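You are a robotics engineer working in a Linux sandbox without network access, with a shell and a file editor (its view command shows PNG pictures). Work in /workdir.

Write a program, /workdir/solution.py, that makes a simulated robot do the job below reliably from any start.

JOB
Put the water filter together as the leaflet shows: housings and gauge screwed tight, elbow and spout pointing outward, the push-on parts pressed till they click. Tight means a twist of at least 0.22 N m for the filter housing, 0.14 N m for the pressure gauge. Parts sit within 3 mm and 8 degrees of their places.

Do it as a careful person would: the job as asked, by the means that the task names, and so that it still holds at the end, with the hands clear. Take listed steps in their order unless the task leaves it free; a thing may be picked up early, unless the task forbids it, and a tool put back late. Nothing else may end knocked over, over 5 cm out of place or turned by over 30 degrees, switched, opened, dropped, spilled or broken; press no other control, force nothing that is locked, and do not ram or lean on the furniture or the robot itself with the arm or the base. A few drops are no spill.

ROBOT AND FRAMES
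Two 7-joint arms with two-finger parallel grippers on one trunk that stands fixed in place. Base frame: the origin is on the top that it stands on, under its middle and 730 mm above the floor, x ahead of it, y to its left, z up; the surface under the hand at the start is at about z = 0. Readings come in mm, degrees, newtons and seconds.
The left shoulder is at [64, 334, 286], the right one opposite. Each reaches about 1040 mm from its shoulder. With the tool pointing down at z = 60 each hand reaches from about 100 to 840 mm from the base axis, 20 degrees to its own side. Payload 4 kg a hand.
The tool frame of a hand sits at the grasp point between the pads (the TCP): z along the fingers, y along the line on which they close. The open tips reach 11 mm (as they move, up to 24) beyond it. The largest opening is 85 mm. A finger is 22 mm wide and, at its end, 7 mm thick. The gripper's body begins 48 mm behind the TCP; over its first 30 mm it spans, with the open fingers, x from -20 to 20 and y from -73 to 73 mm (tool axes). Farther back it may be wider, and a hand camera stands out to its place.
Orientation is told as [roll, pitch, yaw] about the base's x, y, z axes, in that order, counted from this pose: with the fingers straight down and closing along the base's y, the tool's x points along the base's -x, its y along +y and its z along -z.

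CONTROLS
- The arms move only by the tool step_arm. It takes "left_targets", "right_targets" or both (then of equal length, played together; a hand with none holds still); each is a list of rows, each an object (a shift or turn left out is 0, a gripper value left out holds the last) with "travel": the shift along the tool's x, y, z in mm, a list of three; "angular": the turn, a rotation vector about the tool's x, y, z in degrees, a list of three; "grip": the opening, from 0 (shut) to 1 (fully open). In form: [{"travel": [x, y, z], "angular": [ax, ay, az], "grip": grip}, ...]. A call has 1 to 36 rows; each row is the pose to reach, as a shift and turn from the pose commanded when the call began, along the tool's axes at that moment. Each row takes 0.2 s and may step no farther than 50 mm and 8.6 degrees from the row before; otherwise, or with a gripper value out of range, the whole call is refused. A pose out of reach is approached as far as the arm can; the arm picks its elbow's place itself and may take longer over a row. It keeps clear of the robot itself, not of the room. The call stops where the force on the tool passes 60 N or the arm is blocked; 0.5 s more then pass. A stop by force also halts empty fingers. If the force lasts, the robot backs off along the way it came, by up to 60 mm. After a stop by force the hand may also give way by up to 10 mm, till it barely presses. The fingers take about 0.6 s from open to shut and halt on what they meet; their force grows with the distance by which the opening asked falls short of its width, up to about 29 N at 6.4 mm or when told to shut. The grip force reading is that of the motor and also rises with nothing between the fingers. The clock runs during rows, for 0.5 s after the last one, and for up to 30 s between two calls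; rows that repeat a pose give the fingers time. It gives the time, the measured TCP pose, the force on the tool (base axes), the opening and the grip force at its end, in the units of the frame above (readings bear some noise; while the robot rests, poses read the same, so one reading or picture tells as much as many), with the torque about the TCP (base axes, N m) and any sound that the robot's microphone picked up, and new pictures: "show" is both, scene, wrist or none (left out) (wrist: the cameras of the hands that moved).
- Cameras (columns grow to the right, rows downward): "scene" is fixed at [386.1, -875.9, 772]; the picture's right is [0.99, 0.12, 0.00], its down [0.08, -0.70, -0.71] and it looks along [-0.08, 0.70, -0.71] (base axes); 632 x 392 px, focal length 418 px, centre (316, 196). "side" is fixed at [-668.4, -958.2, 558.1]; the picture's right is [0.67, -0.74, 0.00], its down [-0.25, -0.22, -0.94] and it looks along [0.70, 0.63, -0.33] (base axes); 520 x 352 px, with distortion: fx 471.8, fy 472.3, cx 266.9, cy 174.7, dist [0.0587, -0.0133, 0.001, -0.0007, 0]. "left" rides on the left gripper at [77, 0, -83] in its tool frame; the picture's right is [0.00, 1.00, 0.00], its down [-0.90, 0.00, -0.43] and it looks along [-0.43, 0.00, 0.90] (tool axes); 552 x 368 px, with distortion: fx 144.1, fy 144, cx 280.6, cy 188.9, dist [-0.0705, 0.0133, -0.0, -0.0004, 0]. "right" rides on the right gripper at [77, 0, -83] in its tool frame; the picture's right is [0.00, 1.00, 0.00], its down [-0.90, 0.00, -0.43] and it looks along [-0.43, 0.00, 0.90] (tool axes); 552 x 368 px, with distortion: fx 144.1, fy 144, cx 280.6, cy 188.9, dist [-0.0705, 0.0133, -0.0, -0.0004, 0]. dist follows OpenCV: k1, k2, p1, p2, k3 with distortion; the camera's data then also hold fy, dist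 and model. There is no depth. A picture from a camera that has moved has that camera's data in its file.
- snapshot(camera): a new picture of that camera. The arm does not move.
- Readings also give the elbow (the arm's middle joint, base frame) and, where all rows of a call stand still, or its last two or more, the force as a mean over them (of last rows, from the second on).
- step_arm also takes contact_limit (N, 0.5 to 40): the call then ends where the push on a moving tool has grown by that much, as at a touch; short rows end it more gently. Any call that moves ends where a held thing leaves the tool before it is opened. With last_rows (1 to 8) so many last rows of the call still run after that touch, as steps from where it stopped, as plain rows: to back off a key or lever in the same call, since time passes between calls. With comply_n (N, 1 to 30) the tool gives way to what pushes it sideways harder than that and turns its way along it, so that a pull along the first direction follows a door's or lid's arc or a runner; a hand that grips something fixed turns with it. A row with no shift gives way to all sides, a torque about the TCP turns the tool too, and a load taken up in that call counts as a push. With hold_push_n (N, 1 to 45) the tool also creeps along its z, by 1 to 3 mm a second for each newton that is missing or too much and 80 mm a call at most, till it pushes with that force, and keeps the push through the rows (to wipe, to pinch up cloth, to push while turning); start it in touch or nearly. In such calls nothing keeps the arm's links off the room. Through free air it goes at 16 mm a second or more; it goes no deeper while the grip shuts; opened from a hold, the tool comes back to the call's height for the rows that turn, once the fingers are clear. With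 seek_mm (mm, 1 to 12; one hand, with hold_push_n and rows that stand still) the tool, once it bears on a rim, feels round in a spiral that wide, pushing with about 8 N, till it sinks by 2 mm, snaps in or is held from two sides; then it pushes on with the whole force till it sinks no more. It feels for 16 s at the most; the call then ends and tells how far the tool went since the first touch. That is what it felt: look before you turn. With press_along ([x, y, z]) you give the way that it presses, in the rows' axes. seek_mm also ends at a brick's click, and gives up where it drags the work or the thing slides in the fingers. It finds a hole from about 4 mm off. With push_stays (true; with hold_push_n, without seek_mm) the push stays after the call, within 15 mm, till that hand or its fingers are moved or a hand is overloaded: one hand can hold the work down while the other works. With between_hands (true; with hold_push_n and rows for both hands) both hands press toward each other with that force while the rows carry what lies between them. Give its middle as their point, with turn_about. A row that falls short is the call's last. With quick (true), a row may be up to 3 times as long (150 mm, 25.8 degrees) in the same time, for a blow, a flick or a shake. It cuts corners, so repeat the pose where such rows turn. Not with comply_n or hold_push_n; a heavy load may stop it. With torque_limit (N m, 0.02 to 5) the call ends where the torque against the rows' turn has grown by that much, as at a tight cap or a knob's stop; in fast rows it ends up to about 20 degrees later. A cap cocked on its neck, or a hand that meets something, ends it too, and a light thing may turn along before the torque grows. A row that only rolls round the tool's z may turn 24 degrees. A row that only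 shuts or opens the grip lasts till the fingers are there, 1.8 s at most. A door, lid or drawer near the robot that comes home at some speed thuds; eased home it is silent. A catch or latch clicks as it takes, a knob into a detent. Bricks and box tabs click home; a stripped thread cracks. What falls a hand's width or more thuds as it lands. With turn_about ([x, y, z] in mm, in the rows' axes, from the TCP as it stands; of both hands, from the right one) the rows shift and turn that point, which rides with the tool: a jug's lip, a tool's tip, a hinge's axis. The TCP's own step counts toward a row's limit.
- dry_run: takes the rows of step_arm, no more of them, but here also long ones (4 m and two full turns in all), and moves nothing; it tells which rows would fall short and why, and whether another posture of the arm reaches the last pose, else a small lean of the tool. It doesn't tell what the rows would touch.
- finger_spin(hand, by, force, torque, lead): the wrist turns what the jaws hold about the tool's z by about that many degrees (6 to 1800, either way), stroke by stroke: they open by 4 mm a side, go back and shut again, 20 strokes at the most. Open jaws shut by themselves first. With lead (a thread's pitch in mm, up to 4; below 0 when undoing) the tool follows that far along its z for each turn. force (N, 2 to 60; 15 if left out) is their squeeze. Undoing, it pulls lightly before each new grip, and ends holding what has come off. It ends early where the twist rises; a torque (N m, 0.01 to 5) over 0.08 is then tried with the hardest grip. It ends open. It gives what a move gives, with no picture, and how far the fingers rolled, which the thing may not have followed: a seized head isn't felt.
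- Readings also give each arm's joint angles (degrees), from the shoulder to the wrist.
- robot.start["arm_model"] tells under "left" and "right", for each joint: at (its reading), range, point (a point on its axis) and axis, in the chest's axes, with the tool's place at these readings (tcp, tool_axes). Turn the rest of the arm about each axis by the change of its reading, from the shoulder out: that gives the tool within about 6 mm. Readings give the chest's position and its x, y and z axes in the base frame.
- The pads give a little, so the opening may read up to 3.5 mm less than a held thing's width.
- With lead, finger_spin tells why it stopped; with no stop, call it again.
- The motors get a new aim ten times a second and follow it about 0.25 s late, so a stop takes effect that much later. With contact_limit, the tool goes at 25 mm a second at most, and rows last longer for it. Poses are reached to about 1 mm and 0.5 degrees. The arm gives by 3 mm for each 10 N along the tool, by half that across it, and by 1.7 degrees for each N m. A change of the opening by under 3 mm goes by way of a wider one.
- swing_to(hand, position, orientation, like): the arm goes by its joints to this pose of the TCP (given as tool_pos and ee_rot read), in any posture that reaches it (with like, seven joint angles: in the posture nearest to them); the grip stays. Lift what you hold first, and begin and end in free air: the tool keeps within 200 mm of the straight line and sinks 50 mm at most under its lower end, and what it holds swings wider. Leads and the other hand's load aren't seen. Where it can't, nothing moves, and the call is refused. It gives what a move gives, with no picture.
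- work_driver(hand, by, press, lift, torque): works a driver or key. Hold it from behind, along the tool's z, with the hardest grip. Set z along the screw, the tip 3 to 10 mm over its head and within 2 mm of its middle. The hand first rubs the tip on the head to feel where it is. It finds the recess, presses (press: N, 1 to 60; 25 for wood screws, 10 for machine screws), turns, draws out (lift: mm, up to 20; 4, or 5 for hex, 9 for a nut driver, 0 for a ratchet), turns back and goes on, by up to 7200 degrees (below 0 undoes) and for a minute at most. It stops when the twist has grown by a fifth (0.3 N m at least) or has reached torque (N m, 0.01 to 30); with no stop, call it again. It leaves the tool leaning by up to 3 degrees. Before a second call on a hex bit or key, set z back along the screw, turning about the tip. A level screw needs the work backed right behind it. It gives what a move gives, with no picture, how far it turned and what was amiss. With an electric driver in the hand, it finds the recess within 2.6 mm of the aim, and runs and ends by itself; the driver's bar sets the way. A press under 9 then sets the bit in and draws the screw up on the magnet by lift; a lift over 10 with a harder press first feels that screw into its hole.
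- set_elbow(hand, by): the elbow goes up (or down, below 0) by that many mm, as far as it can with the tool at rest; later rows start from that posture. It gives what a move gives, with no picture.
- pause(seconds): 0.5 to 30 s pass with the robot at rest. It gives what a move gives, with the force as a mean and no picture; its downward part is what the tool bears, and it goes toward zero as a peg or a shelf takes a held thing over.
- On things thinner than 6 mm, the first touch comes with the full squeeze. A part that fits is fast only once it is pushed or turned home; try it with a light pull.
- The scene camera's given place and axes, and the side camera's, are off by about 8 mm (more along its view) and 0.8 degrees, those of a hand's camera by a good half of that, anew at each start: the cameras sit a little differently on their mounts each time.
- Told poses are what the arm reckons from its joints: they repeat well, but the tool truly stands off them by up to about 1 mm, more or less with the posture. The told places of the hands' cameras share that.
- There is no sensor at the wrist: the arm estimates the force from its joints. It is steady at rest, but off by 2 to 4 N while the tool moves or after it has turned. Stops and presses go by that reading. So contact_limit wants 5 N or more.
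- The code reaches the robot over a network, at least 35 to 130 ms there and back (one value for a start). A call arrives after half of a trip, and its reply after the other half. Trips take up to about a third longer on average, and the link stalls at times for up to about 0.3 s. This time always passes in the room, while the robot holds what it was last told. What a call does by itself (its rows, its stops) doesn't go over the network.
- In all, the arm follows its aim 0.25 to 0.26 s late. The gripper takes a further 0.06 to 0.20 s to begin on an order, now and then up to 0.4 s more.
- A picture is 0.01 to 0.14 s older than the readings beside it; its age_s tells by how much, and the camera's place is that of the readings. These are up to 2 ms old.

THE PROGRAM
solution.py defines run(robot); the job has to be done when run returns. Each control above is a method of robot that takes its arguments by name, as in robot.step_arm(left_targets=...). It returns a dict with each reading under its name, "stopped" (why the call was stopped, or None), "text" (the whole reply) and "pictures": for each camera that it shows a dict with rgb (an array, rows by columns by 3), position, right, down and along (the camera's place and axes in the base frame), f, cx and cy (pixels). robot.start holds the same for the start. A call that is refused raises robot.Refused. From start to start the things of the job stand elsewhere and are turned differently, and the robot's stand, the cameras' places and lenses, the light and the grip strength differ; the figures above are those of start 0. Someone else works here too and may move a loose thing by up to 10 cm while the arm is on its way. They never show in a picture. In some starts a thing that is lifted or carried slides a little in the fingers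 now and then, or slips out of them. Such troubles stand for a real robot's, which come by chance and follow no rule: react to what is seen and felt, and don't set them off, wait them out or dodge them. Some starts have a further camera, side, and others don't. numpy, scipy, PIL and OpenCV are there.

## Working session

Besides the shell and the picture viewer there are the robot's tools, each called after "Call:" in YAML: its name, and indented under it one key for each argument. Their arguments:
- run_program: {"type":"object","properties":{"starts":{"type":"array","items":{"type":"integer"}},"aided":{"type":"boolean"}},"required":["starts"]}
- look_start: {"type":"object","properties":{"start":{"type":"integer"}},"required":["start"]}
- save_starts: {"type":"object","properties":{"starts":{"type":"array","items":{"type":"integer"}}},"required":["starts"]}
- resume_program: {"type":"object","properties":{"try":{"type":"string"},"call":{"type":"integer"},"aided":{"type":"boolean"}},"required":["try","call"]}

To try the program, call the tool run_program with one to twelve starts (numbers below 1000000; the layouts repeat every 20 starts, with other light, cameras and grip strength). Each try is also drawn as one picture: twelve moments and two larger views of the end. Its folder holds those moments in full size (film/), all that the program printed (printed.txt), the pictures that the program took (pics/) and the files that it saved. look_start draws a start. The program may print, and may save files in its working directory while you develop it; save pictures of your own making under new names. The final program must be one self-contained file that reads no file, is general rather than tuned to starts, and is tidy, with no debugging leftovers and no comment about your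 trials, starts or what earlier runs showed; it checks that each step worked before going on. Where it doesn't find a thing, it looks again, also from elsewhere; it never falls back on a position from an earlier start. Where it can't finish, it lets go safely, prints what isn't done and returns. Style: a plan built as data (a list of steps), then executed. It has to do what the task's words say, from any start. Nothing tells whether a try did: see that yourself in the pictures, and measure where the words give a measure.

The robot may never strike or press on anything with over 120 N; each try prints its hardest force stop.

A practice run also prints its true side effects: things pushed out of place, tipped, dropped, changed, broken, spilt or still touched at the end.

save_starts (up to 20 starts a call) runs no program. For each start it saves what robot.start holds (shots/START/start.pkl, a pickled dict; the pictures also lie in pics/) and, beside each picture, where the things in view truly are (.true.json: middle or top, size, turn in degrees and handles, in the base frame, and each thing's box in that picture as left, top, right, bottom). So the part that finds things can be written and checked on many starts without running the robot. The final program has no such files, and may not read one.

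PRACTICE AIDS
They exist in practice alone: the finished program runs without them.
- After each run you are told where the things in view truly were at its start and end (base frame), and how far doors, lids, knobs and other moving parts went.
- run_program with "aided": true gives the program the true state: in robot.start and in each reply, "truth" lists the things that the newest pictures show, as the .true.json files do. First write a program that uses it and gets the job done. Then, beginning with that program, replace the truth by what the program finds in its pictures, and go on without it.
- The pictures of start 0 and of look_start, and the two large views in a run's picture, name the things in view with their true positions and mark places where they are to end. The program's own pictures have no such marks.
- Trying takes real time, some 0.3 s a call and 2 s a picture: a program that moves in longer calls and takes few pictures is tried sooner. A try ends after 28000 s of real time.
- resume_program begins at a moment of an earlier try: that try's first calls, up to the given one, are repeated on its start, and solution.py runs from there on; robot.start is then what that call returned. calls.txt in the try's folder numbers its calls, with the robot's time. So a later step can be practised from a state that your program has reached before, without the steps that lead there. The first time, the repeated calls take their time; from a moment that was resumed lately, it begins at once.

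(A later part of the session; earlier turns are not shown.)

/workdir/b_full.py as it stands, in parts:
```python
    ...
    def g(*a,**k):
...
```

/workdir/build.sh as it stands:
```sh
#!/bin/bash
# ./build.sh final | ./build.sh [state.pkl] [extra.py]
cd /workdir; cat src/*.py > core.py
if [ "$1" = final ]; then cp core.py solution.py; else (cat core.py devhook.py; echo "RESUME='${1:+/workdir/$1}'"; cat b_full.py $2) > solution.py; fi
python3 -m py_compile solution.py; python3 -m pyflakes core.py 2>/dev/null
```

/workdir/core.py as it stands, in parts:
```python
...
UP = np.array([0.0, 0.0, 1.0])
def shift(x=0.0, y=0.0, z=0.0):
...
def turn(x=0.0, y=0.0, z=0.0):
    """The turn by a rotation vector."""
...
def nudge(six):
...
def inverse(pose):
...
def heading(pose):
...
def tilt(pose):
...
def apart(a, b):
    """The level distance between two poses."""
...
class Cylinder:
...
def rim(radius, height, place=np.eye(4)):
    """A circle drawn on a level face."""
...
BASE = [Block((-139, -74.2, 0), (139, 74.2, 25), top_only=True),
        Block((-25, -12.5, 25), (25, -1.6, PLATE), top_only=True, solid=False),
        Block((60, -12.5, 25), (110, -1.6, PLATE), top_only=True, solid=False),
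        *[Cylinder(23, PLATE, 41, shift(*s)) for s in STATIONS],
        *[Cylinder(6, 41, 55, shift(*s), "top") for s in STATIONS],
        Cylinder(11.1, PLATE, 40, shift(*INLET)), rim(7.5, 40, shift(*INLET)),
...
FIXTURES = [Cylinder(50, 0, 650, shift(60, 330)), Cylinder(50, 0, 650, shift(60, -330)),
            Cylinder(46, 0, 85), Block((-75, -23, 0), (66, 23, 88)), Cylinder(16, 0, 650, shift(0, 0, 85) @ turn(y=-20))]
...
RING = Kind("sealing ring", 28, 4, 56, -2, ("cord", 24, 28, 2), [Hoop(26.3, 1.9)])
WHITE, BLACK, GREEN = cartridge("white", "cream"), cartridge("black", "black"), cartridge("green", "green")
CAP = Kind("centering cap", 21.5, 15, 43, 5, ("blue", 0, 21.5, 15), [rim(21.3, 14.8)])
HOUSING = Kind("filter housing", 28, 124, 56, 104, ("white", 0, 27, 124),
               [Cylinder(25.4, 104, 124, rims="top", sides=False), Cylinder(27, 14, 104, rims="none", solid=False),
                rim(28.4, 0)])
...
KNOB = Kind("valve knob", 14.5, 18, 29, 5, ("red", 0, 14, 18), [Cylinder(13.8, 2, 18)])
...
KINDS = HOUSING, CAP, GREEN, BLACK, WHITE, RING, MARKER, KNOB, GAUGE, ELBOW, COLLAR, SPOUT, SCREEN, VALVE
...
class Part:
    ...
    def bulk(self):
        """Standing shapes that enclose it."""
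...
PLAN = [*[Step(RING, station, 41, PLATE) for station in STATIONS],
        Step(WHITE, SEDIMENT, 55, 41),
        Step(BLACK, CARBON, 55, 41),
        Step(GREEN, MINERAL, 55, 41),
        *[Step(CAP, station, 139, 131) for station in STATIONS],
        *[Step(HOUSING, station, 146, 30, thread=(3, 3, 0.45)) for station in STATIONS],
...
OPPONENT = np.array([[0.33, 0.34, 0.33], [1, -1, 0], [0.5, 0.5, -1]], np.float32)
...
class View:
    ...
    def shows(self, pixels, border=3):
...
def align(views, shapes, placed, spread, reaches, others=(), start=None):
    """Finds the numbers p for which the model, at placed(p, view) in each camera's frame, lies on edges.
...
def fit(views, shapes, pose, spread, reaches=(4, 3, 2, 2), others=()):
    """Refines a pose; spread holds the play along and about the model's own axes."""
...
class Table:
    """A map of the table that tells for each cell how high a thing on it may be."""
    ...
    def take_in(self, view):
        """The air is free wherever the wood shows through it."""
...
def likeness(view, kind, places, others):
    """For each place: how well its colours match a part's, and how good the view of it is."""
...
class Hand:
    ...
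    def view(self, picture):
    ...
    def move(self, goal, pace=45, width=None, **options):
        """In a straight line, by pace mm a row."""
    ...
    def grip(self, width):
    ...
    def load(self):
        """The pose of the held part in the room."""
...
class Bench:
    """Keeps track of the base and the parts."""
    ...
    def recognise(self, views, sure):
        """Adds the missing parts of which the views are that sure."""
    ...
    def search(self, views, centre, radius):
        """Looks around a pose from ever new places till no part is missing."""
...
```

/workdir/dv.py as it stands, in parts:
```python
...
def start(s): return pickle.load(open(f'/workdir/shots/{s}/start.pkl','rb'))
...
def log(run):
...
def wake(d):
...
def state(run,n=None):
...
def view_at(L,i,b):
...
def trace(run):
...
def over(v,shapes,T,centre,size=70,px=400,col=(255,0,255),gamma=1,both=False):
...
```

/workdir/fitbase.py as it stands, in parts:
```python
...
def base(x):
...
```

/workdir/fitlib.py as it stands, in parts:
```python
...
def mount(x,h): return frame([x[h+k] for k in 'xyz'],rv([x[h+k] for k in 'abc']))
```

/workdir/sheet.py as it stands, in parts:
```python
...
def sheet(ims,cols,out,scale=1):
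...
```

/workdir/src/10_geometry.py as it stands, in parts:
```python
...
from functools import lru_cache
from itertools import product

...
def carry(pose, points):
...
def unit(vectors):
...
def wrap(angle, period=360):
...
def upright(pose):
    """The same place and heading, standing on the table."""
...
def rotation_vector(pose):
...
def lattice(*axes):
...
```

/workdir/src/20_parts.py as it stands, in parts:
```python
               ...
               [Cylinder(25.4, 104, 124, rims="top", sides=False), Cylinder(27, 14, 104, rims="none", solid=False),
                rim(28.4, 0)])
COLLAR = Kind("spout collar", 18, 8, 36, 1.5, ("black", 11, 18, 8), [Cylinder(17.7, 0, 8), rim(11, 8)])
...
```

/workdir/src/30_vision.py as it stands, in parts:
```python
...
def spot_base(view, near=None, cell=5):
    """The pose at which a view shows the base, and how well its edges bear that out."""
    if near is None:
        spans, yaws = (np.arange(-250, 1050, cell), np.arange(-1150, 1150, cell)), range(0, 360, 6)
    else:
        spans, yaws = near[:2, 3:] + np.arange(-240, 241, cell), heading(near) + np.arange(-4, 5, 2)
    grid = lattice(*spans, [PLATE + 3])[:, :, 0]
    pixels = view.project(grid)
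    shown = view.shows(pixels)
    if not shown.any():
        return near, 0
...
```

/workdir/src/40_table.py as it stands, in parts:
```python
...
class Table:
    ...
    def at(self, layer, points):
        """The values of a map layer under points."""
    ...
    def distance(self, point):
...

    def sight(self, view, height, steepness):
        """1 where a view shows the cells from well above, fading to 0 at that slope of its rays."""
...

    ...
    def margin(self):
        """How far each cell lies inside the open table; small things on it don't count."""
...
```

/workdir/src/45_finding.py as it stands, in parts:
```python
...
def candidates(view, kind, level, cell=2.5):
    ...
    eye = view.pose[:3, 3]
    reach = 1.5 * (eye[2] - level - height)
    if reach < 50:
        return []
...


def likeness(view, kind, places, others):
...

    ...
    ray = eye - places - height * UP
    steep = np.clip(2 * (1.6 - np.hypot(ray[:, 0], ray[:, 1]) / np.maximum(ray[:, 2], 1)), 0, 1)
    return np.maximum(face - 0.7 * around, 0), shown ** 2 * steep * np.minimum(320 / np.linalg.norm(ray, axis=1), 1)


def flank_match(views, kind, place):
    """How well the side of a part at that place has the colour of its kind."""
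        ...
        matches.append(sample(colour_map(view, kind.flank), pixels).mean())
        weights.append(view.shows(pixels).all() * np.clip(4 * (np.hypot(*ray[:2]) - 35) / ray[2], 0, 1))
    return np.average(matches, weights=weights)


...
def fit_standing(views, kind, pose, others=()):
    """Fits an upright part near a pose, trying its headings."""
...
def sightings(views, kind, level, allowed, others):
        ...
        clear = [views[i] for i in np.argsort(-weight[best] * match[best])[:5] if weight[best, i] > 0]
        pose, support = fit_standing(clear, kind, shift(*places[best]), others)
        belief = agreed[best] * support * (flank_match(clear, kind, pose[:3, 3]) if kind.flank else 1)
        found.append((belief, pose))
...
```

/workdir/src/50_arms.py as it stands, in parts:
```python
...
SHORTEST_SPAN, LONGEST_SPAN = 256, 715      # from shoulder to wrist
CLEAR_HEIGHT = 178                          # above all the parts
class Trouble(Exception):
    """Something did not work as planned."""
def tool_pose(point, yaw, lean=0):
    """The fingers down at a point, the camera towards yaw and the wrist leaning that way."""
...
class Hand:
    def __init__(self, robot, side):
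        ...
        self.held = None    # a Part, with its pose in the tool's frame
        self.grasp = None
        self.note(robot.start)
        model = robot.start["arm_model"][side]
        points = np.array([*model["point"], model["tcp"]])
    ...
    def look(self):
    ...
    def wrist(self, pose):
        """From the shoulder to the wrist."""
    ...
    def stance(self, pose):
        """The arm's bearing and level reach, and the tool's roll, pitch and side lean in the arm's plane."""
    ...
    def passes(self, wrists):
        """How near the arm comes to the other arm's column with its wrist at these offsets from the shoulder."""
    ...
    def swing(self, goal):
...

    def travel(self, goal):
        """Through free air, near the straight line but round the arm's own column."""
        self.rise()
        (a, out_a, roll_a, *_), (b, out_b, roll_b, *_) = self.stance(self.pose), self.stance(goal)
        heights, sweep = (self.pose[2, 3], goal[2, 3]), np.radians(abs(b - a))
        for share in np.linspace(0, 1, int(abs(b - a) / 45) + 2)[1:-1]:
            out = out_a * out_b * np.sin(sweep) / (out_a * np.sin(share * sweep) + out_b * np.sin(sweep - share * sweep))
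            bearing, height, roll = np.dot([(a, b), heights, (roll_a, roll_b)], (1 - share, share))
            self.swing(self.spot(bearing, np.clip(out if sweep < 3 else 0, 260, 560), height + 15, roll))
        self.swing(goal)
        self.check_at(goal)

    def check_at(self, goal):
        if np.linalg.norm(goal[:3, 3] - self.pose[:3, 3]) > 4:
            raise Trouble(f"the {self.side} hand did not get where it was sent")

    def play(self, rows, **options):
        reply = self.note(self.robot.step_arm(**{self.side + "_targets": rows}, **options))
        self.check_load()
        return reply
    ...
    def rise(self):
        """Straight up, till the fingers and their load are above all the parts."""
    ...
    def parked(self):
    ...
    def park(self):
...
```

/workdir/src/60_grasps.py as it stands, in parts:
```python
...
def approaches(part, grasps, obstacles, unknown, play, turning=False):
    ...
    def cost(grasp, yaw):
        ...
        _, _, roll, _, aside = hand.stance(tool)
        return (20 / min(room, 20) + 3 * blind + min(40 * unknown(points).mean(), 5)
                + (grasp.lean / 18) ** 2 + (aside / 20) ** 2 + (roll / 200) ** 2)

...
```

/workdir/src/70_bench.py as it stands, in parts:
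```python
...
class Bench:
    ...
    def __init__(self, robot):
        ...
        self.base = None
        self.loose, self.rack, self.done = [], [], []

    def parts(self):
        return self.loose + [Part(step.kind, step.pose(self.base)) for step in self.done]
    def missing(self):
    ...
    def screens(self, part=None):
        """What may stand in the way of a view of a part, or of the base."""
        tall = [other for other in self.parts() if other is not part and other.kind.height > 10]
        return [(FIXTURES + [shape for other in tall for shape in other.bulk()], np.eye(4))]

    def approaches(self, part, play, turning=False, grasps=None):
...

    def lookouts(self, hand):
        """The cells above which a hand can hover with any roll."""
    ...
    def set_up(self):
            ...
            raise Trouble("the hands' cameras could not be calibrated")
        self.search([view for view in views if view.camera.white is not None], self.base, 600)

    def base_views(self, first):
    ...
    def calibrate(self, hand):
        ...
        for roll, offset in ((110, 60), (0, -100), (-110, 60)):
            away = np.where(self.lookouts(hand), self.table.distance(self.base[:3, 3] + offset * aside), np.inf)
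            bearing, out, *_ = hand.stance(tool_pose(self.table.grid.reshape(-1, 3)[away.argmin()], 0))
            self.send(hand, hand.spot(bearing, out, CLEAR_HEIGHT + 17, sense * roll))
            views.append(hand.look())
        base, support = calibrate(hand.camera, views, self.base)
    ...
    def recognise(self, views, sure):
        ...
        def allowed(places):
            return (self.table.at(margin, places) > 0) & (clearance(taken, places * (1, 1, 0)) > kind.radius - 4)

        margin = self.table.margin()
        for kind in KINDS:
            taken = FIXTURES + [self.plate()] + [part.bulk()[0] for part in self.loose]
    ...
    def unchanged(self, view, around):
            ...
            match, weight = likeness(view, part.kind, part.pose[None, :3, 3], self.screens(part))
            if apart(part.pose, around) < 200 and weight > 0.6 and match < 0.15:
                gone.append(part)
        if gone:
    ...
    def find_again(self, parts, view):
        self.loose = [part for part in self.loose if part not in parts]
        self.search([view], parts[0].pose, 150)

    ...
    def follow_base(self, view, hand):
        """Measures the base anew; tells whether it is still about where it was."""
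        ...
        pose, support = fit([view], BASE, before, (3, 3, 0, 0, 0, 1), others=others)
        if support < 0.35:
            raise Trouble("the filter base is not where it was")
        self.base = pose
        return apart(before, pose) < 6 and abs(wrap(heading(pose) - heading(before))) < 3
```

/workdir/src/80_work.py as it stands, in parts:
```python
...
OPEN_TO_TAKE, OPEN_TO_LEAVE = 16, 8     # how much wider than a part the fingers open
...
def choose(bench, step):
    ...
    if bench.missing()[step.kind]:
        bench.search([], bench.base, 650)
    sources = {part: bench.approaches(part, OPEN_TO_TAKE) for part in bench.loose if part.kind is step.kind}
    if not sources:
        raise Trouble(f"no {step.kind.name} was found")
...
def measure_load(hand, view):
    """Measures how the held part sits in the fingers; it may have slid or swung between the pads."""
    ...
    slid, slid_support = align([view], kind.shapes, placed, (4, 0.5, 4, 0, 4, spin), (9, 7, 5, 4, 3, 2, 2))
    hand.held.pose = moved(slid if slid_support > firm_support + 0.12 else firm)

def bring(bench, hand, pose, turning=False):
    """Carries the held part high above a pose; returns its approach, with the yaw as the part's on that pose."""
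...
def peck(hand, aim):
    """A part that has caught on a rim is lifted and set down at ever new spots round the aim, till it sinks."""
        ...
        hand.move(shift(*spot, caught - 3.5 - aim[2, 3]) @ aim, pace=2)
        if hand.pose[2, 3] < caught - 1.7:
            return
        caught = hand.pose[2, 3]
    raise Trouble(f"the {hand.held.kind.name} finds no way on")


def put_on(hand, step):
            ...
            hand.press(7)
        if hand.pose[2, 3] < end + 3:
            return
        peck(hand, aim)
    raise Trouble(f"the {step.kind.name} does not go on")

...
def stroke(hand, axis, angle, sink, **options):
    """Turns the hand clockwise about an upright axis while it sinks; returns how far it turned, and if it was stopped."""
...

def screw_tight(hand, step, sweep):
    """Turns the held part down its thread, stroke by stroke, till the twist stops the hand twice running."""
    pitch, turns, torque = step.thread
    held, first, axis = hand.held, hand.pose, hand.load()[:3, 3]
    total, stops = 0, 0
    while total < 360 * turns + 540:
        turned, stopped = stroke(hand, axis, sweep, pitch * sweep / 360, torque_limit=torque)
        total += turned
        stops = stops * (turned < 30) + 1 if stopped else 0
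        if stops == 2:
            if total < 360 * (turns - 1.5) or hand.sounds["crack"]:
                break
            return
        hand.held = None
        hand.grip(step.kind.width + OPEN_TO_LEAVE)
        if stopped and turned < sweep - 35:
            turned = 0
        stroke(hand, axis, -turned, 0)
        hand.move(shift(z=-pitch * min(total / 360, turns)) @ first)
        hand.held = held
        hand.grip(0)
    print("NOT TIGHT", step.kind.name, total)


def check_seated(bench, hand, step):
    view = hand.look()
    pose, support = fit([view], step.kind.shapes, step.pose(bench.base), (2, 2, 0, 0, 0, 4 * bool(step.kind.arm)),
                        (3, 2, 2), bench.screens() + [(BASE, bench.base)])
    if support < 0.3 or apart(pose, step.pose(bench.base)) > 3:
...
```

```bash
cd /workdir; cat > t.py <<'E'
from dv import *
import dataclasses
EV=pickle.load(open('tmp/ins.pkl','rb'))
np.set_printoptions(precision=2,sign=' ')
def wk(v): v.image=v.rgb.astype(np.float32)@OPPONENT.T;return v
def test(kinds,shapes,tag):
    R=[]
    for e in EV:
        st=PLAN[e['step']]
        if st.kind not in kinds: continue
        held=inverse(e['on'])@shift(*e['load']);g=wk(e['grasp']);P=g.holder@held;P=shift(*P[:2,3])
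        P,s0=fit([g],shapes,P,(4,4,0,0,0,0),(3,2,2));held=inverse(g.holder)@P@turn(z=heading(g.holder))
        v=wk(e['high']);piv=held@shift(z=st.kind.grip+8)
        pl=lambda p,v:inverse(v.camera.mount)@piv@nudge(p)@inverse(piv)@held
        f,s1=align([v],shapes,pl,(1,.5,.1,0,.1,0),(3,2,2));p,s2=align([v],shapes,pl,(4,.5,4,0,4,0),(9,7,5,4,3,2,2))
        R.append([s0,s1,s2-s1,f[0],p[0],p[2],p[4]]);g.image=v.image=None
    R=np.array(R);print(tag,'mean',R.mean(0),'sd',R.std(0),'maxgain %.2f'%R[:,2].max())
test([CAP],CAP.shapes,'cap now')
for lo in (11,12,13): 
  for r in (21.1,21.4): test([CAP],[Cylinder(r,lo,15,sides=False)],f'cap {lo} {r}')
C=[WHITE,BLACK,GREEN]
test(C,WHITE.shapes,'cart now')
for lo in (5,6,7,8): test(C,[Cylinder(18,0,lo,sides=False),Cylinder(17.4,lo,83,rims='none')]+WHITE.shapes[1:],f'cart {lo}')
test([HOUSING],HOUSING.shapes,'housing');test([RING],RING.shapes,'ring')
E
python3 t.py
```

```text
cap now mean [ 0.87  0.78  0.14  0.19  0.72 -0.25  2.24] sd [ 0.05  0.08  0.07  0.51  0.8   0.66  1.06] maxgain 0.32
cap 11 21.1 mean [ 0.73  0.68  0.04  0.03 -0.38 -1.02  1.14] sd [ 0.06  0.09  0.06  0.4   1.4   0.88  2.19] maxgain 0.21
cap 11 21.4 mean [ 0.67  0.64  0.08  0.12 -0.78 -1.57  1.05] sd [ 0.08  0.06  0.07  0.32  1.35  1.16  2.1 ] maxgain 0.32
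cap 12 21.1 mean [ 0.79  0.74  0.    0.14  0.16 -0.65  1.73] sd [ 0.05  0.09  0.07  0.36  1.1   0.77  1.5 ] maxgain 0.17
cap 12 21.4 mean [ 0.73  0.7   0.04  0.17 -0.33 -1.42  1.6 ] sd [ 0.09  0.08  0.08  0.28  1.23  0.83  1.65] maxgain 0.28
cap 13 21.1 mean [ 0.8   0.73  0.06  0.28  0.42 -0.37  2.04] sd [ 0.07  0.11  0.06  0.41  0.69  0.59  1.22] maxgain 0.20
cap 13 21.4 mean [ 0.76  0.74  0.04  0.3  -0.17 -1.15  1.67] sd [ 0.09  0.11  0.08  0.32  0.73  0.73  1.24] maxgain 0.24
cart now mean [ 0.68  0.64  0.03  0.14  0.2   0.83  1.27] sd [ 0.08  0.08  0.04  0.48  0.7   1.35  2.16] maxgain 0.13
cart 5 mean [ 0.66  0.62  0.03  0.22  0.27  0.98  1.75] sd [ 0.07  0.07  0.05  0.28  0.76  1.46  2.35] maxgain 0.17
cart 6 mean [ 0.65  0.61  0.03  0.23  0.18  0.87  1.77] sd [ 0.07  0.08  0.05  0.28  0.75  1.29  2.26] maxgain 0.17
cart 7 mean [ 0.65  0.6   0.03  0.15  0.11  0.79  1.7 ] sd [ 0.07  0.07  0.05  0.46  0.72  1.24  2.15] maxgain 0.17
cart 8 mean [ 0.65  0.6   0.03  0.16  0.14  0.73  1.6 ] sd [ 0.07  0.07  0.05  0.45  0.7   1.25  2.08] maxgain 0.16/workdir/t.py:17: RuntimeWarning: Mean of empty slice.
  R=np.array(R);print(tag,'mean',R.mean(0),'sd',R.std(0),'maxgain %.2f'%R[:,2].max())
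numpy/_core/_methods.py:144: RuntimeWarning: invalid value encountered in scalar divide
  ret = ret.dtype.type(ret / rcount)
numpy/_core/_methods.py:222: RuntimeWarning: Degrees of freedom <= 0 for slice
  ret = _var(a, axis=axis, dtype=dtype, out=out, ddof=ddof,
numpy/_core/_methods.py:180: RuntimeWarning: invalid value encountered in divide
  arrmean = um.true_divide(arrmean, div, out=arrmean,
numpy/_core/_methods.py:214: RuntimeWarning: invalid value encountered in scalar divide
  ret = ret.dtype.type(ret / rcount)
Traceback (most recent call last):
  File "/workdir/t.py", line 24, in <module>
    test([HOUSING],HOUSING.shapes,'housing');test([RING],RING.shapes,'ring')
    ~~~~^^^^^^^^^^^^^^^^^^^^^^^^^^^^^^^^^^^^
  File "/workdir/t.py", line 17, in test
    R=np.array(R);print(tag,'mean',R.mean(0),'sd',R.std(0),'maxgain %.2f'%R[:,2].max())
                                                                          ~^^^^^
IndexError: too many indices for array: array is 1-dimensional, but 2 were indexed
```

```bash
cd /workdir; cat > ed.py <<'E'
import re
def sub(f,a,b):
    f='/workdir/src/'+f;s=open(f).read();assert s.count(a)==1,(f,s.count(a),a[:60]);open(f,'w').write(s.replace(a,b))
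def fn(f,name,new):
    """replace a function or method"""
    f='/workdir/src/'+f;s=open(f).read()
    m=re.search(r'^( *)def '+name+r'\(.*\n(?:(?:\1 +.*)?\n)*',s,re.M);assert m,name
    tail=re.search(r'\n*$',m[0])[0]
    open(f,'w').write(s[:m.start()]+(new.strip('\n')+tail if new else '')+s[m.end():])
E
cat > t.py <<'E'
from ed import *
sub('45_finding.py','reach = 1.5 * (eye[2]','reach = 1.9 * (eye[2]')
sub('45_finding.py','steep = np.clip(2 * (1.6 - np.hypot(ray[:, 0], ray[:, 1]) / np.maximum(ray[:, 2], 1)), 0, 1)','steep = np.clip(1.7 - 0.7 * np.hypot(ray[:, 0], ray[:, 1]) / np.maximum(ray[:, 2], 1), 0, 1)')
sub('45_finding.py','flank_match(clear, kind','flank_match(views, kind')
sub('45_finding.py','''        weights.append(view.shows(pixels).all() * np.clip(4 * (np.hypot(*ray[:2]) - 35) / ray[2], 0, 1))''','''        breadth = np.clip(2 * (np.hypot(*ray[:2]) - 35) / ray[2], 0, 1)
        weights.append(view.shows(pixels).all() * breadth * min(350 / np.linalg.norm(ray), 1) ** 3)''')
E
python3 t.py; ./build.sh; cat > rec.py <<'E'
from dv import *
D=pickle.load(open('tmp/data2.pkl','rb'))
for s,d in list(D.items())[int(sys.argv[1])::2]:
    wake(d);t=time.time()
    b=Bench.__new__(Bench);b.hands=[];b.table=Table();b.base=d['base'];b.loose=[];b.done=[];b.rack=[]
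    for v in d['views']: b.table.take_in(v)
    import core;S={}
    def sg(views,kind,*a,_f=sightings):
        r=_f(views,kind,*a);S.setdefault(kind,[]).extend(r);return r
    core.sightings=sg
    b.recognise(d['views'],0.3);out=[]
    for k in KINDS:
        T=[p for i,p in d['parts'] if KINDS[i] is k]
        tr=[max([bl for bl,p in S[k] if apart(p,q)<12]+[0]) for q in T];fa=max([(bl,*p[:2,3]) for bl,p in S[k] if all(apart(p,q)>=25 for q in T)]+[(0,0,0)])
        if min(tr)<0.38 or fa[0]>0.2: out.append(f'{k.name.split()[0][:5]}{k.name.split()[-1][:4]} {min(tr):.2f}/{fa[0]:.2f}'+(f'@{fa[1]:.0f},{fa[2]:.0f}' if fa[0]>.25 else ''))
    print(s,len(d['views']),f'{time.time()-t:.0f}s','; '.join(out))
    for v in d['views']: v.image=None;v.memory={}
E
python3 rec.py 0 > tmp/o0 & python3 rec.py 1; wait; cat tmp/o0
```

```text
43 20 18s filtehous 0.35/0.13; pressgaug 0.70/0.20
45 20 18s spoutspou 0.09/0.10
47 11 10s valvevalv 0.50/0.21
53 12 12s filtehous 0.32/0.11; blackcart 0.37/0.00; whitecart 0.34/0.07; spoutspou 0.00/0.15
55 12 11s filtehous 0.37/0.09; whitecart 0.34/0.04
61 17 15s filtehous 0.24/0.07
41 10 9s 
42 12 11s blackcart 0.37/0.00
44 15 12s filtehous 0.28/0.04; spoutspou 0.36/0.10
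46 20 17s blackcart 0.30/0.00
52 15 13s filtehous 0.28/0.09; whitecart 0.36/0.07; valveknob 0.17/0.00; inletelbo 0.33/0.09
54 12 13s filtehous 0.30/0.09; spoutspou 0.58/0.20
57 11 10s spoutspou 0.48/0.23
40 11 10s filtehous 0.33/0.08; blackcart 0.36/0.00
```

```bash
cd /workdir; cat > t.py <<'E'
from dv import *
D=pickle.load(open('tmp/data2.pkl','rb'));ims=[]
for s,k in ((52,KNOB),(61,HOUSING),(44,HOUSING)):
  d=D[s];wake(d)
  for T in [p for i,p in d['parts'] if KINDS[i] is k]:
    place=T[None,:3,3]
    R=[(v,*[x[0] for x in likeness(v,k,place,[(FIXTURES,np.eye(4))])]) for v in d['views']]
    R=sorted(R,key=lambda r:-r[2])[:6]
    print(s,place[0].round(),[(v.i,'%.2f %.2f %.2f'%(m,w,fit([v],k.shapes,T,(1,1,0,0,0,0),(2,2))[1])) for v,m,w in R if w>0])
    if len(ims)<18: ims+=[over(v,k.shapes,T,place[0]+k.height/2*UP,170 if k is HOUSING else 100,250) for v,m,w in R]
sheet(ims,6,'tmp/s.png')
E
python3 t.py
```

```text
52 [499. 256.   0.] [(5, '0.55 0.95 0.64'), (14, '0.84 0.95 0.77'), (34, '0.88 0.94 0.73'), (7, '0.46 0.83 0.19'), (0, '0.85 0.76 0.86'), (18, '0.78 0.73 0.76')]
61 [474.  69.   0.] [(0, '1.00 1.00 0.75'), (5, '1.00 1.00 0.70'), (28, '0.89 1.00 0.56'), (18, '0.94 0.88 0.67'), (22, '0.99 0.23 0.62'), (0, '0.83 0.18 0.65')]
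61 [ 312. -209.    0.] [(20, '1.00 1.00 0.62'), (30, '0.85 1.00 0.57'), (39, '0.91 1.00 0.58'), (0, '0.86 0.89 0.69'), (3, '0.78 0.07 0.70'), (47, '0.76 0.02 0.65')]
61 [ 425. -388.    0.] [(20, '0.96 1.00 0.28'), (30, '0.86 1.00 0.34'), (39, '0.68 0.44 0.37'), (0, '0.77 0.30 0.44')]
44 [376.  46.   0.] [(0, '0.92 1.00 0.63'), (36, '0.94 0.94 0.64'), (30, '0.82 0.94 0.57'), (3, '0.88 0.79 0.56'), (7, '0.84 0.73 0.61'), (22, '0.83 0.69 0.56')]
44 [ 109. -209.    0.] [(22, '0.88 1.00 0.56'), (36, '0.91 0.42 0.55')]
44 [ 231. -335.    0.] [(26, '0.82 0.84 0.46'), (0, '0.82 0.48 0.53'), (5, '0.74 0.38 0.59'), (22, '0.63 0.18 0.51')]
```

View /workdir/tmp/s.png

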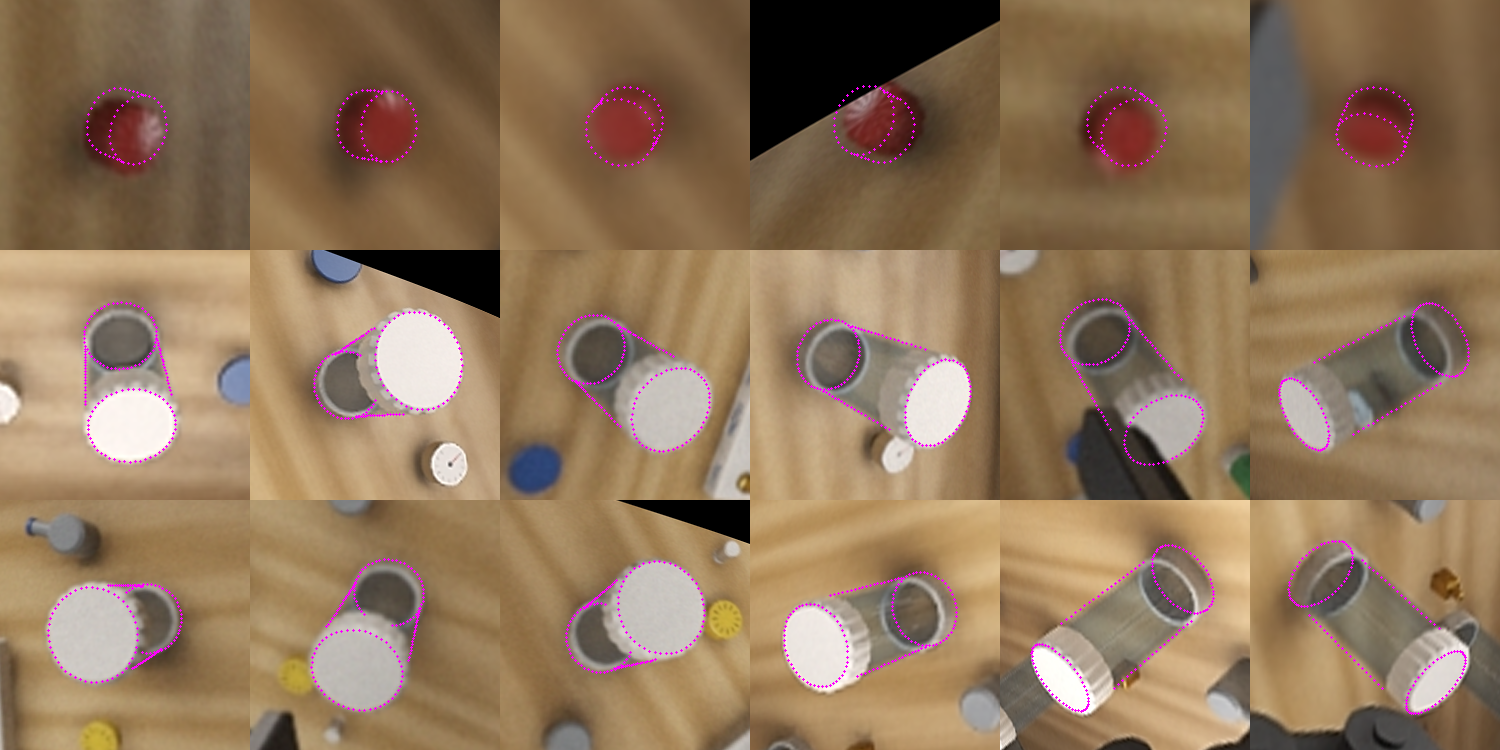

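```bash
cd /workdir; cat > t.py <<'E'
from dv import *
import os
V=[]
for run in sorted(glob.glob('runs/022*')):
    run=os.path.basename(run);on=0;c=0;L=None
    for n,l in trace(run):
        if l.startswith('CHOOSE'): on='housing' in l;p=np.array(l.split('[')[1].split(']')[0].split(),float)
        if on and l.startswith('follow True') and c<3:
            L=L or log(run);V.append((view_at(L,n,state(run,n)),shift(*p[:2])));c+=1
def test(sh,tag):
    R=[fit([v],sh,T,(4,4,0,0,0,0),(3,2,2)) for v,T in V];print(tag,np.round([np.mean([r[1] for r in R[i::3]]) for i in range(3)],3),min(r[1] for r in R))
H=HOUSING.shapes
test(H,'now')
for r,z in product((23,24,27.5),(12,14,16)): test(H[:2]+[rim(r,z)],(r,z))
test([H[0],rim(23.5,14)],'two');test([H[0],rim(23.5,14),H[2]],'three')
E
python3 t.py
```

```text
now [0.71 0.63 0.62] 0.46024158681545074
(23, 12) [0.67 0.65 0.63] 0.5672333148240124
(23, 14) [0.66 0.64 0.62] 0.5530182311479508
(23, 16) [0.65 0.62 0.62] 0.5277462949357142
(24, 12) [0.69 0.72 0.7 ] 0.5896518377067151
(24, 14) [0.69 0.72 0.72] 0.5953673466037639
(24, 16) [0.68 0.71 0.72] 0.5906383499366202
(27.5, 12) [0.64 0.6  0.59] 0.4733032338204609
(27.5, 14) [0.63 0.6  0.58] 0.2898281527835516
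(27.5, 16) [0.62 0.59 0.58] 0.3324335881301304
two [0.68 0.72 0.7 ] 0.6060351221742518
three [0.72 0.67 0.65] 0.5924736880380568
```

```bash
cd /workdir; cat > t.py <<'E'
from ed import *
sub('20_parts.py','rim(28.4, 0)','rim(24.2, 14)')
sub('45_finding.py','''        pose, support = fit_standing(clear, kind, shift(*places[best]), others)
''','''        pose, _ = fit_standing(clear, kind, shift(*places[best]), others)
        support = np.mean([fit([view], kind.shapes, pose, (2, 2, 0, 0, 0, 0), (3, 2), others)[1] for view in clear[:3]])
''')
sub('40_table.py','''    def sight(self''','''    def hull(self, points):
        """True for the cells that lie between some points."""
        cells = np.round((np.array(points)[:, 1::-1] - self.grid[0, 0, 1::-1]) / self.CELL).astype(np.int32)
        return cv2.fillConvexPoly(np.zeros(self.heights.shape, np.uint8), cv2.convexHull(cells), 1) > 0

    def sight(self''')
# arms
sub('50_arms.py','''        self.grasp = None
''','''        self.grasp = None
        self.unreached = []
''')
fn('50_arms.py','travel','''
    def travel(self, goal):
        """Through free air, near the straight line but round the arm's own column."""
        self.rise()
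        (a, out_a, roll_a, *_), (b, out_b, roll_b, *_) = self.stance(self.pose), self.stance(goal)
        heights, sweep = (self.pose[2, 3], goal[2, 3]), np.radians(abs(b - a))
        try:
            for share in np.linspace(0, 1, int(abs(b - a) / 45) + 2)[1:-1]:
                out = np.sin(sweep) / (np.sin(share * sweep) / out_b + np.sin(sweep - share * sweep) / out_a)
                bearing, height, roll = np.dot([(a, b), heights, (roll_a, roll_b)], (1 - share, share))
                self.swing(self.spot(bearing, np.clip(out if sweep < 3 else 0, 260, 560), height + 15, roll))
            self.swing(goal)
        except self.robot.Refused:
            pass
        self.check_at(goal)
''')
fn('50_arms.py','check_at','''
    def check_at(self, goal):
        way = inverse(self.pose) @ goal
        if np.linalg.norm(way[:3, 3]) > 4 or np.linalg.norm(rotation_vector(way)) > 4:
            self.unreached.append(goal)
            raise Trouble(f"the {self.side} hand did not get where it was sent")
''')
sub('60_grasps.py','''        return (20 / min(room, 20) + 3 * blind + min(40 * unknown(points).mean(), 5)
''','''        failed = sum(4 + 12 * (abs(wrap(heading(pose) - heading(tool))) < 35)
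                     for pose in hand.unreached if apart(pose, tool) < 40)
        return (20 / min(room, 20) + 3 * blind + min(40 * unknown(points).mean(), 5) + failed
''')
# bench
B='70_bench.py'
sub(B,'''        self.loose, self.rack, self.done = [], [], []
''','''        self.loose, self.rack, self.done = [], [], []
        self.places = []        # where the parts stood at first
''')
fn(B,'send','''
    def area(self):
        """The cells between the base and the parts; the leaflet and the wall stand outside them."""
        corners = carry(self.base, lattice((-160, 160), (-100, 100), [0]).reshape(-1, 3))
        return self.table.hull([*corners, *self.places, *(part.pose[:3, 3] for part in self.loose)])

    def send(self, hand, goal):
        """Long ways lead over the base, so that they cut no corner of what stands around."""
        for other in self.hands:
            if other is not hand:
                other.park()
        hand.rise()
        if not hand.parked() and min(apart(*ends) for ends in combinations((hand.pose, self.base, goal), 2)) > 200:
            hand.travel(self.above(hand, self.base[:3, 3], max(hand.pose[2, 3], goal[2, 3]) + 10, hand.stance(goal)[2]))
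        hand.travel(goal)
''')
fn(B,'lookouts','''
    def lookouts(self, hand, height):
        """The cells above which a hand can hover with any roll."""
        wrists = self.table.grid + hand.wrist(tool_pose(height * UP, 0))
        return ((self.table.distance(hand.shoulder) > 230) & (np.linalg.norm(wrists, axis=2) < LONGEST_SPAN - 25)
                & (hand.passes(wrists) > 190) & (self.table.distance((-40, 0)) > 180) & (self.table.grid[..., 0] > 0))

    def above(self, hand, point, height, roll):
        """The pose nearest to a point at which a hand can hover."""
        away = np.where(self.lookouts(hand, height), self.table.distance(point), np.inf)
        bearing, out, *_ = hand.stance(tool_pose(self.table.grid.reshape(-1, 3)[away.argmin()], 0))
        return hand.spot(bearing, out, height, roll)
''')
sub(B,'''            away = np.where(self.lookouts(hand), self.table.distance(self.base[:3, 3] + offset * aside), np.inf)
            bearing, out, *_ = hand.stance(tool_pose(self.table.grid.reshape(-1, 3)[away.argmin()], 0))
            self.send(hand, hand.spot(bearing, out, CLEAR_HEIGHT + 17, sense * roll))
''','''            self.send(hand, self.above(hand, self.base[:3, 3] + offset * aside, CLEAR_HEIGHT + 17, sense * roll))
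''')
sub(B,'''        self.search([view for view in views if view.camera.white is not None], self.base, 600)
''','''        self.search(KINDS, [view for view in views if view.camera.white is not None], self.base, 600)
        self.places = [part.pose[:3, 3] for part in self.loose]
''')
sub(B,'''(self.table.at(margin, places) > 0) & (clear''','''self.table.at(top, places) & (clear''')
sub(B,'''        margin = self.table.margin()
        for kind''','''        top = ndimage.binary_dilation(self.table.margin(), iterations=3) | self.area()
        for kind''')
fn(B,'search','''
    def next_lookout(self, views, wanted, level):
        """The hand and the pose from which to see most of the wanted cells at that level."""
        table, height, options = self.table, 230 + 0.7 * level, []
        wanted = wanted * np.exp(-1.5 * sum(table.sight(view, level, 1.3) for view in views))
        safe = self.area() & (table.margin() > 60)
        for yaw in range(0, 360, 45):
            eye = carry(turn(z=yaw), self.hands[0].camera.mount[:3, 3])
            offsets = (lattice(*[range(-400, 401, table.CELL)] * 2, [0])[:, :, 0] - eye) @ turn(z=yaw)[:3, :2]
            field = np.exp(-((offsets / (0.5, 0.9) / (height - eye[2] - level)) ** 2).sum(2))
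            gain = cv2.filter2D(wanted, -1, field) * safe
            for view in views:
                gain *= np.clip(table.distance(view.pose[:3, 3] - eye) / 100, 0.1, 1)
            for hand in self.sighted:
                outward = unit((table.grid - hand.shoulder)[..., :2]) @ unit(eye[:2])
                own = gain * self.lookouts(hand, height) * (outward > -0.85) * (0.6 if hand.parked() else 1)
                options.append((own.max(), hand, tool_pose(table.grid.reshape(-1, 3)[own.argmax()] + height * UP, yaw)))
        gain, hand, pose = max(options, key=lambda option: option[0])
        if gain <= 0:
            raise Trouble("there is no place to look from")
        return hand, pose

    def search(self, kinds, views, centre, radius):
        """Looks around a pose from ever new places till no part of these kinds is missing."""
        table, known = self.table, list(self.loose)
        for view in views:
            table.take_in(view)
        for sure in np.linspace(0.33, 0.22, 12):
            self.loose = list(known)
            self.recognise(views, sure)
            sought = [kind.height for kind in self.missing() if kind in kinds]
            if not sought:
                return
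            near = np.clip((radius + 100 - table.distance(centre[:3, 3])) / 250, 0, 1)
            hand, pose = self.next_lookout(views, near * ndimage.binary_dilation(table.margin()), max(sought))
            self.send(hand, pose)
            views.append(hand.look())
            table.take_in(views[-1])
''')
sub(B,"self.search([view], parts[0].pose, 150)","self.search([part.kind for part in parts], [view], parts[0].pose, 150)")
sub(B,'''            if apart(part.pose, around) < 200 and weight > 0.6 and match < 0.15:
''','''            if apart(part.pose, around) < 200 and weight > 0.8 and match < 0.15 and self.spot(part, view) is None:
''')
fn(B,'follow','''
    def spot(self, part, view):
        """The pose at which a view shows a part, if that is near the last one."""
        pose, support = fit_standing([view], part.kind, part.pose, self.screens(part))
        match, _ = likeness(view, part.kind, pose[None, :3, 3], self.screens(part))
        return pose if support > (0.3 if match > 0.15 else 0.5) else None

    def follow(self, part, view):
        """Measures a part anew; tells whether it is still about where it was."""
        pose = self.spot(part, view)
        if pose is None:
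            self.find_again([part], view)
            return False
        turned = wrap(heading(pose) - heading(part.pose), part.kind.period or 360)
        before, part.pose = part.pose, shift(*pose[:3, 3]) @ turn(z=heading(part.pose) + turned)
        return apart(before, pose) < 6 and abs(turned) < 12
''')
sub(B,'''        if support < 0.35:
            raise Trouble("the filter base is not where it was")
        self.base = pose
''','''        for offset in ((0, 0), (-100, 100), (-100, -100), (100, 0)):
            if support < 0.36:
                self.send(hand, self.above(hand, before[:2, 3] + offset, 330, hand.stance(hand.pose)[2]))
                pose, support = spot_base(hand.look(), before)
        if support < 0.36:
            raise Trouble("the filter base is not where it was")
        self.base = upright(pose)
''')
sub('10_geometry.py','import product','import combinations, product')
sub('30_vision.py','heading(near) + np.arange(-4, 5, 2)','heading(near) + np.arange(-45, 46, 3)')
E
python3 t.py; ./build.sh; python3 rec.py 0 > tmp/o0 & python3 rec.py 1; wait; cat tmp/o0
```

```text
Traceback (most recent call last):
  File "/workdir/rec.py", line 11, in <module>
    b.recognise(d['views'],0.3);out=[]
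    ~~~~~~~~~~~^^^^^^^^^^^^^^^^
  File "/workdir/core.py", line 1139, in recognise
    top = ndimage.binary_dilation(self.table.margin(), iterations=3) | self.area()
                                                                       ~~~~~~~~~^^
  File "/workdir/core.py", line 1070, in area
    return self.table.hull([*corners, *self.places, *(part.pose[:3, 3] for part in self.loose)])
                                       ^^^^^^^^^^^
AttributeError: 'Bench' object has no attribute 'places'. Did you mean: 'plate'?
Traceback (most recent call last):
  File "/workdir/rec.py", line 11, in <module>
    b.recognise(d['views'],0.3);out=[]
    ~~~~~~~~~~~^^^^^^^^^^^^^^^^
  File "/workdir/core.py", line 1139, in recognise
    top = ndimage.binary_dilation(self.table.margin(), iterations=3) | self.area()
                                                                       ~~~~~~~~~^^
  File "/workdir/core.py", line 1070, in area
    return self.table.hull([*corners, *self.places, *(part.pose[:3, 3] for part in self.loose)])
                                       ^^^^^^^^^^^
AttributeError: 'Bench' object has no attribute 'places'. Did you mean: 'plate'?
```

```bash
cd /workdir; sed -i 's/b.rack=\[\]/b.rack=[];b.places=[]/' rec.py; cat > t.py <<'E'
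from ed import *
W='80_work.py'
sub(W,"bench.search([], bench.base, 650)","bench.search([step.kind], [], bench.base, 650)")
sub(W,'''    sources = {part: bench.approaches(part, OPEN_TO_TAKE) for part in bench.loose if part.kind is step.kind}
''','''    parts = [part for part in bench.loose if part.kind is step.kind]
    in_the_way = [part for part in parts if apart(part.pose, step.pose(bench.base)) < 10]
    sources = {part: bench.approaches(part, OPEN_TO_TAKE) for part in in_the_way or parts}
''')
sub(W,'firm_support + 0.12','firm_support + 0.2')
fn(W,'line_up','''
def top_offset(bench, hand, step, view):
    """How far a tall part on which a step's part goes leans off its place."""
    for part in bench.parts()[len(bench.loose):]:
        if apart(part.pose, step.pose(bench.base)) < 1 and part.pose[2, 3] + 50 < step.seat:
            others = bench.screens(part) + [(Part(step.kind, hand.load()).bulk(), np.eye(4))]
            pose, support = fit([view], part.kind.shapes[1:], part.pose, (2, 2, 0, 0, 0, 0), others=others)
            return (pose - part.pose)[:3, 3] * (support > 0.4)
    return np.zeros(3)


def line_up(bench, hand, step):
    """Brings the held part just above its place on the base, by sight; returns the approach."""
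    for _ in range(3):
        way = bring(bench, hand, step.pose(bench.base), bool(step.thread))
        for above in (25, 4, 4, 4):
            view = hand.look()
            measure_load(hand, view)
            if not bench.follow_base(view, hand):
                break
            aim = shift(*top_offset(bench, hand, step, view)) @ step.pose(bench.base, step.mouth + above)
            close = above < 25 and apart(hand.load(), aim) < 2.5
            tool = aim @ turn(z=way.yaw) @ inverse(hand.held.pose)
            hand.move(tool)
            hand.check_at(tool)
            if close:
                return way
    raise Trouble(f"the {step.kind.name} could not be lined up")
'''.replace('(25, 4','(15, 4').replace('above < 25','above < 15'))
sub('70_bench.py','''        tall = [other for other in self.parts() if other is not part and other.kind.height > 10]
''','''        tall = [other for other in self.parts() if other.kind.height > 10 and not (part and apart(other.pose, part.pose) < 5)]
''')
sub(W,'''        if hand.pose[2, 3] < caught - 1.7:
            return
        caught = hand.pose[2, 3]
    raise Trouble(f"the {hand.held.kind.name} finds no way on")
''','''        if hand.pose[2, 3] < caught - 1.7:
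            return True
        caught = hand.pose[2, 3]
    return False
''')
sub(W,'''        if hand.pose[2, 3] < end + 3:
            return
        peck(hand, aim)
''','''        if hand.pose[2, 3] < end + (7 if step.kind is RING else 3):     # a cocked ring drops when it is let go
            return
        if not peck(hand, aim):
            break
''')
fn(W,'screw_tight','''
def screw_tight(hand, step, sweep):
    """Turns the held part down its thread, stroke by stroke.

    Returns True when the twist stops the hand twice running, and False when the fingers have turned well beyond
    the thread's end: they slip on a part only when it is tighter than need be.
    """
    pitch, turns, torque = step.thread
    held, first, axis = hand.held, hand.pose, hand.load()[:3, 3]
    total, stops = 0, 0
    while total < 360 * turns + 400:
        turned, stopped = stroke(hand, axis, sweep, pitch * sweep / 360, torque_limit=torque)
        total += turned
        stops = stops * (turned < 30) + 1 if stopped else 0
        if stops >= 2 and total > 360 * turns - 300:
            return True
        if stops == 6:
            break
        hand.held = None
        hand.grip(step.kind.width + OPEN_TO_LEAVE)
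        if stopped and turned < sweep - 35:
            turned = 0
        stroke(hand, axis, -turned, 0)
        hand.move(shift(z=-pitch * min(total / 360, turns)) @ first)
        hand.held = held
        hand.grip(0)
    return False
''')
E
python3 t.py; ./build.sh; python3 rec.py 0 > tmp/o0 & python3 rec.py 1; wait; cat tmp/o0
cat > t.py <<'E'
from dv import *
EV=pickle.load(open('tmp/ins.pkl','rb'))
R={}
for e in EV:
    st=PLAN[e['step']];v=e['after'];v.image=v.rgb.astype(np.float32)@OPPONENT.T
    T=shift(*e['load'][:2],st.seat)@turn(z=heading(st.pose(e['base'])))
    P,s=fit([v],st.kind.shapes,T,(.5,.5,5,3*(st.kind is RING),3*(st.kind is RING),4*bool(st.kind.arm)),(4,3,2,2),[(e['screens'],np.eye(4)),(BASE,e['base'])])
    R.setdefault(st.kind.name,[]).append((P[2,3]-st.seat,apart(P,T),tilt(P),s));v.image=None
for k,r in R.items(): print(k,len(r),np.min(r,0),np.max(r,0))
E
python3 t.py
```

```text
43 20 18s pressgaug 0.72/0.25; inletscre 0.71/0.21
45 20 20s spoutspou 0.09/0.10; inletscre 0.77/0.22
47 11 12s pressgaug 0.69/0.22; spoutspou 0.44/0.21; inletscre 0.73/0.22; valvevalv 0.54/0.22
53 12 11s filtehous 0.35/0.12; blackcart 0.37/0.00; pressgaug 0.67/0.21; spoutspou 0.00/0.16
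55 12 11s whitecart 0.34/0.08
61 17 15s filtehous 0.37/0.06
41 10 9s 
42 12 11s 
44 15 12s filtehous 0.37/0.04; spoutspou 0.36/0.09
46 20 17s blackcart 0.30/0.00; valveknob 0.79/0.25@733,485
52 15 12s valveknob 0.19/0.00; pressgaug 0.66/0.20
54 12 14s pressgaug 0.69/0.23; spoutspou 0.59/0.20; inletscre 0.73/0.26@-15,-608
57 11 10s spoutspou 0.48/0.23
40 11 11s filtehous 0.34/0.16; blackcart 0.37/0.00
sealing ring 32 [-1.19  0.05  0.14  0.72] [0.95 1.19 1.72 0.95]
white cartridge 10 [-0.34  0.05  0.    0.52] [1.11 0.83 0.   0.75]
black cartridge 10 [-0.93  0.05  0.    0.5 ] [0.92 0.72 0.   0.82]
green cartridge 10 [-0.07  0.12  0.    0.6 ] [1.5  0.7  0.   0.82]
centering cap 30 [-0.95  0.08  0.    0.58] [3.22 0.65 0.   0.92]
```

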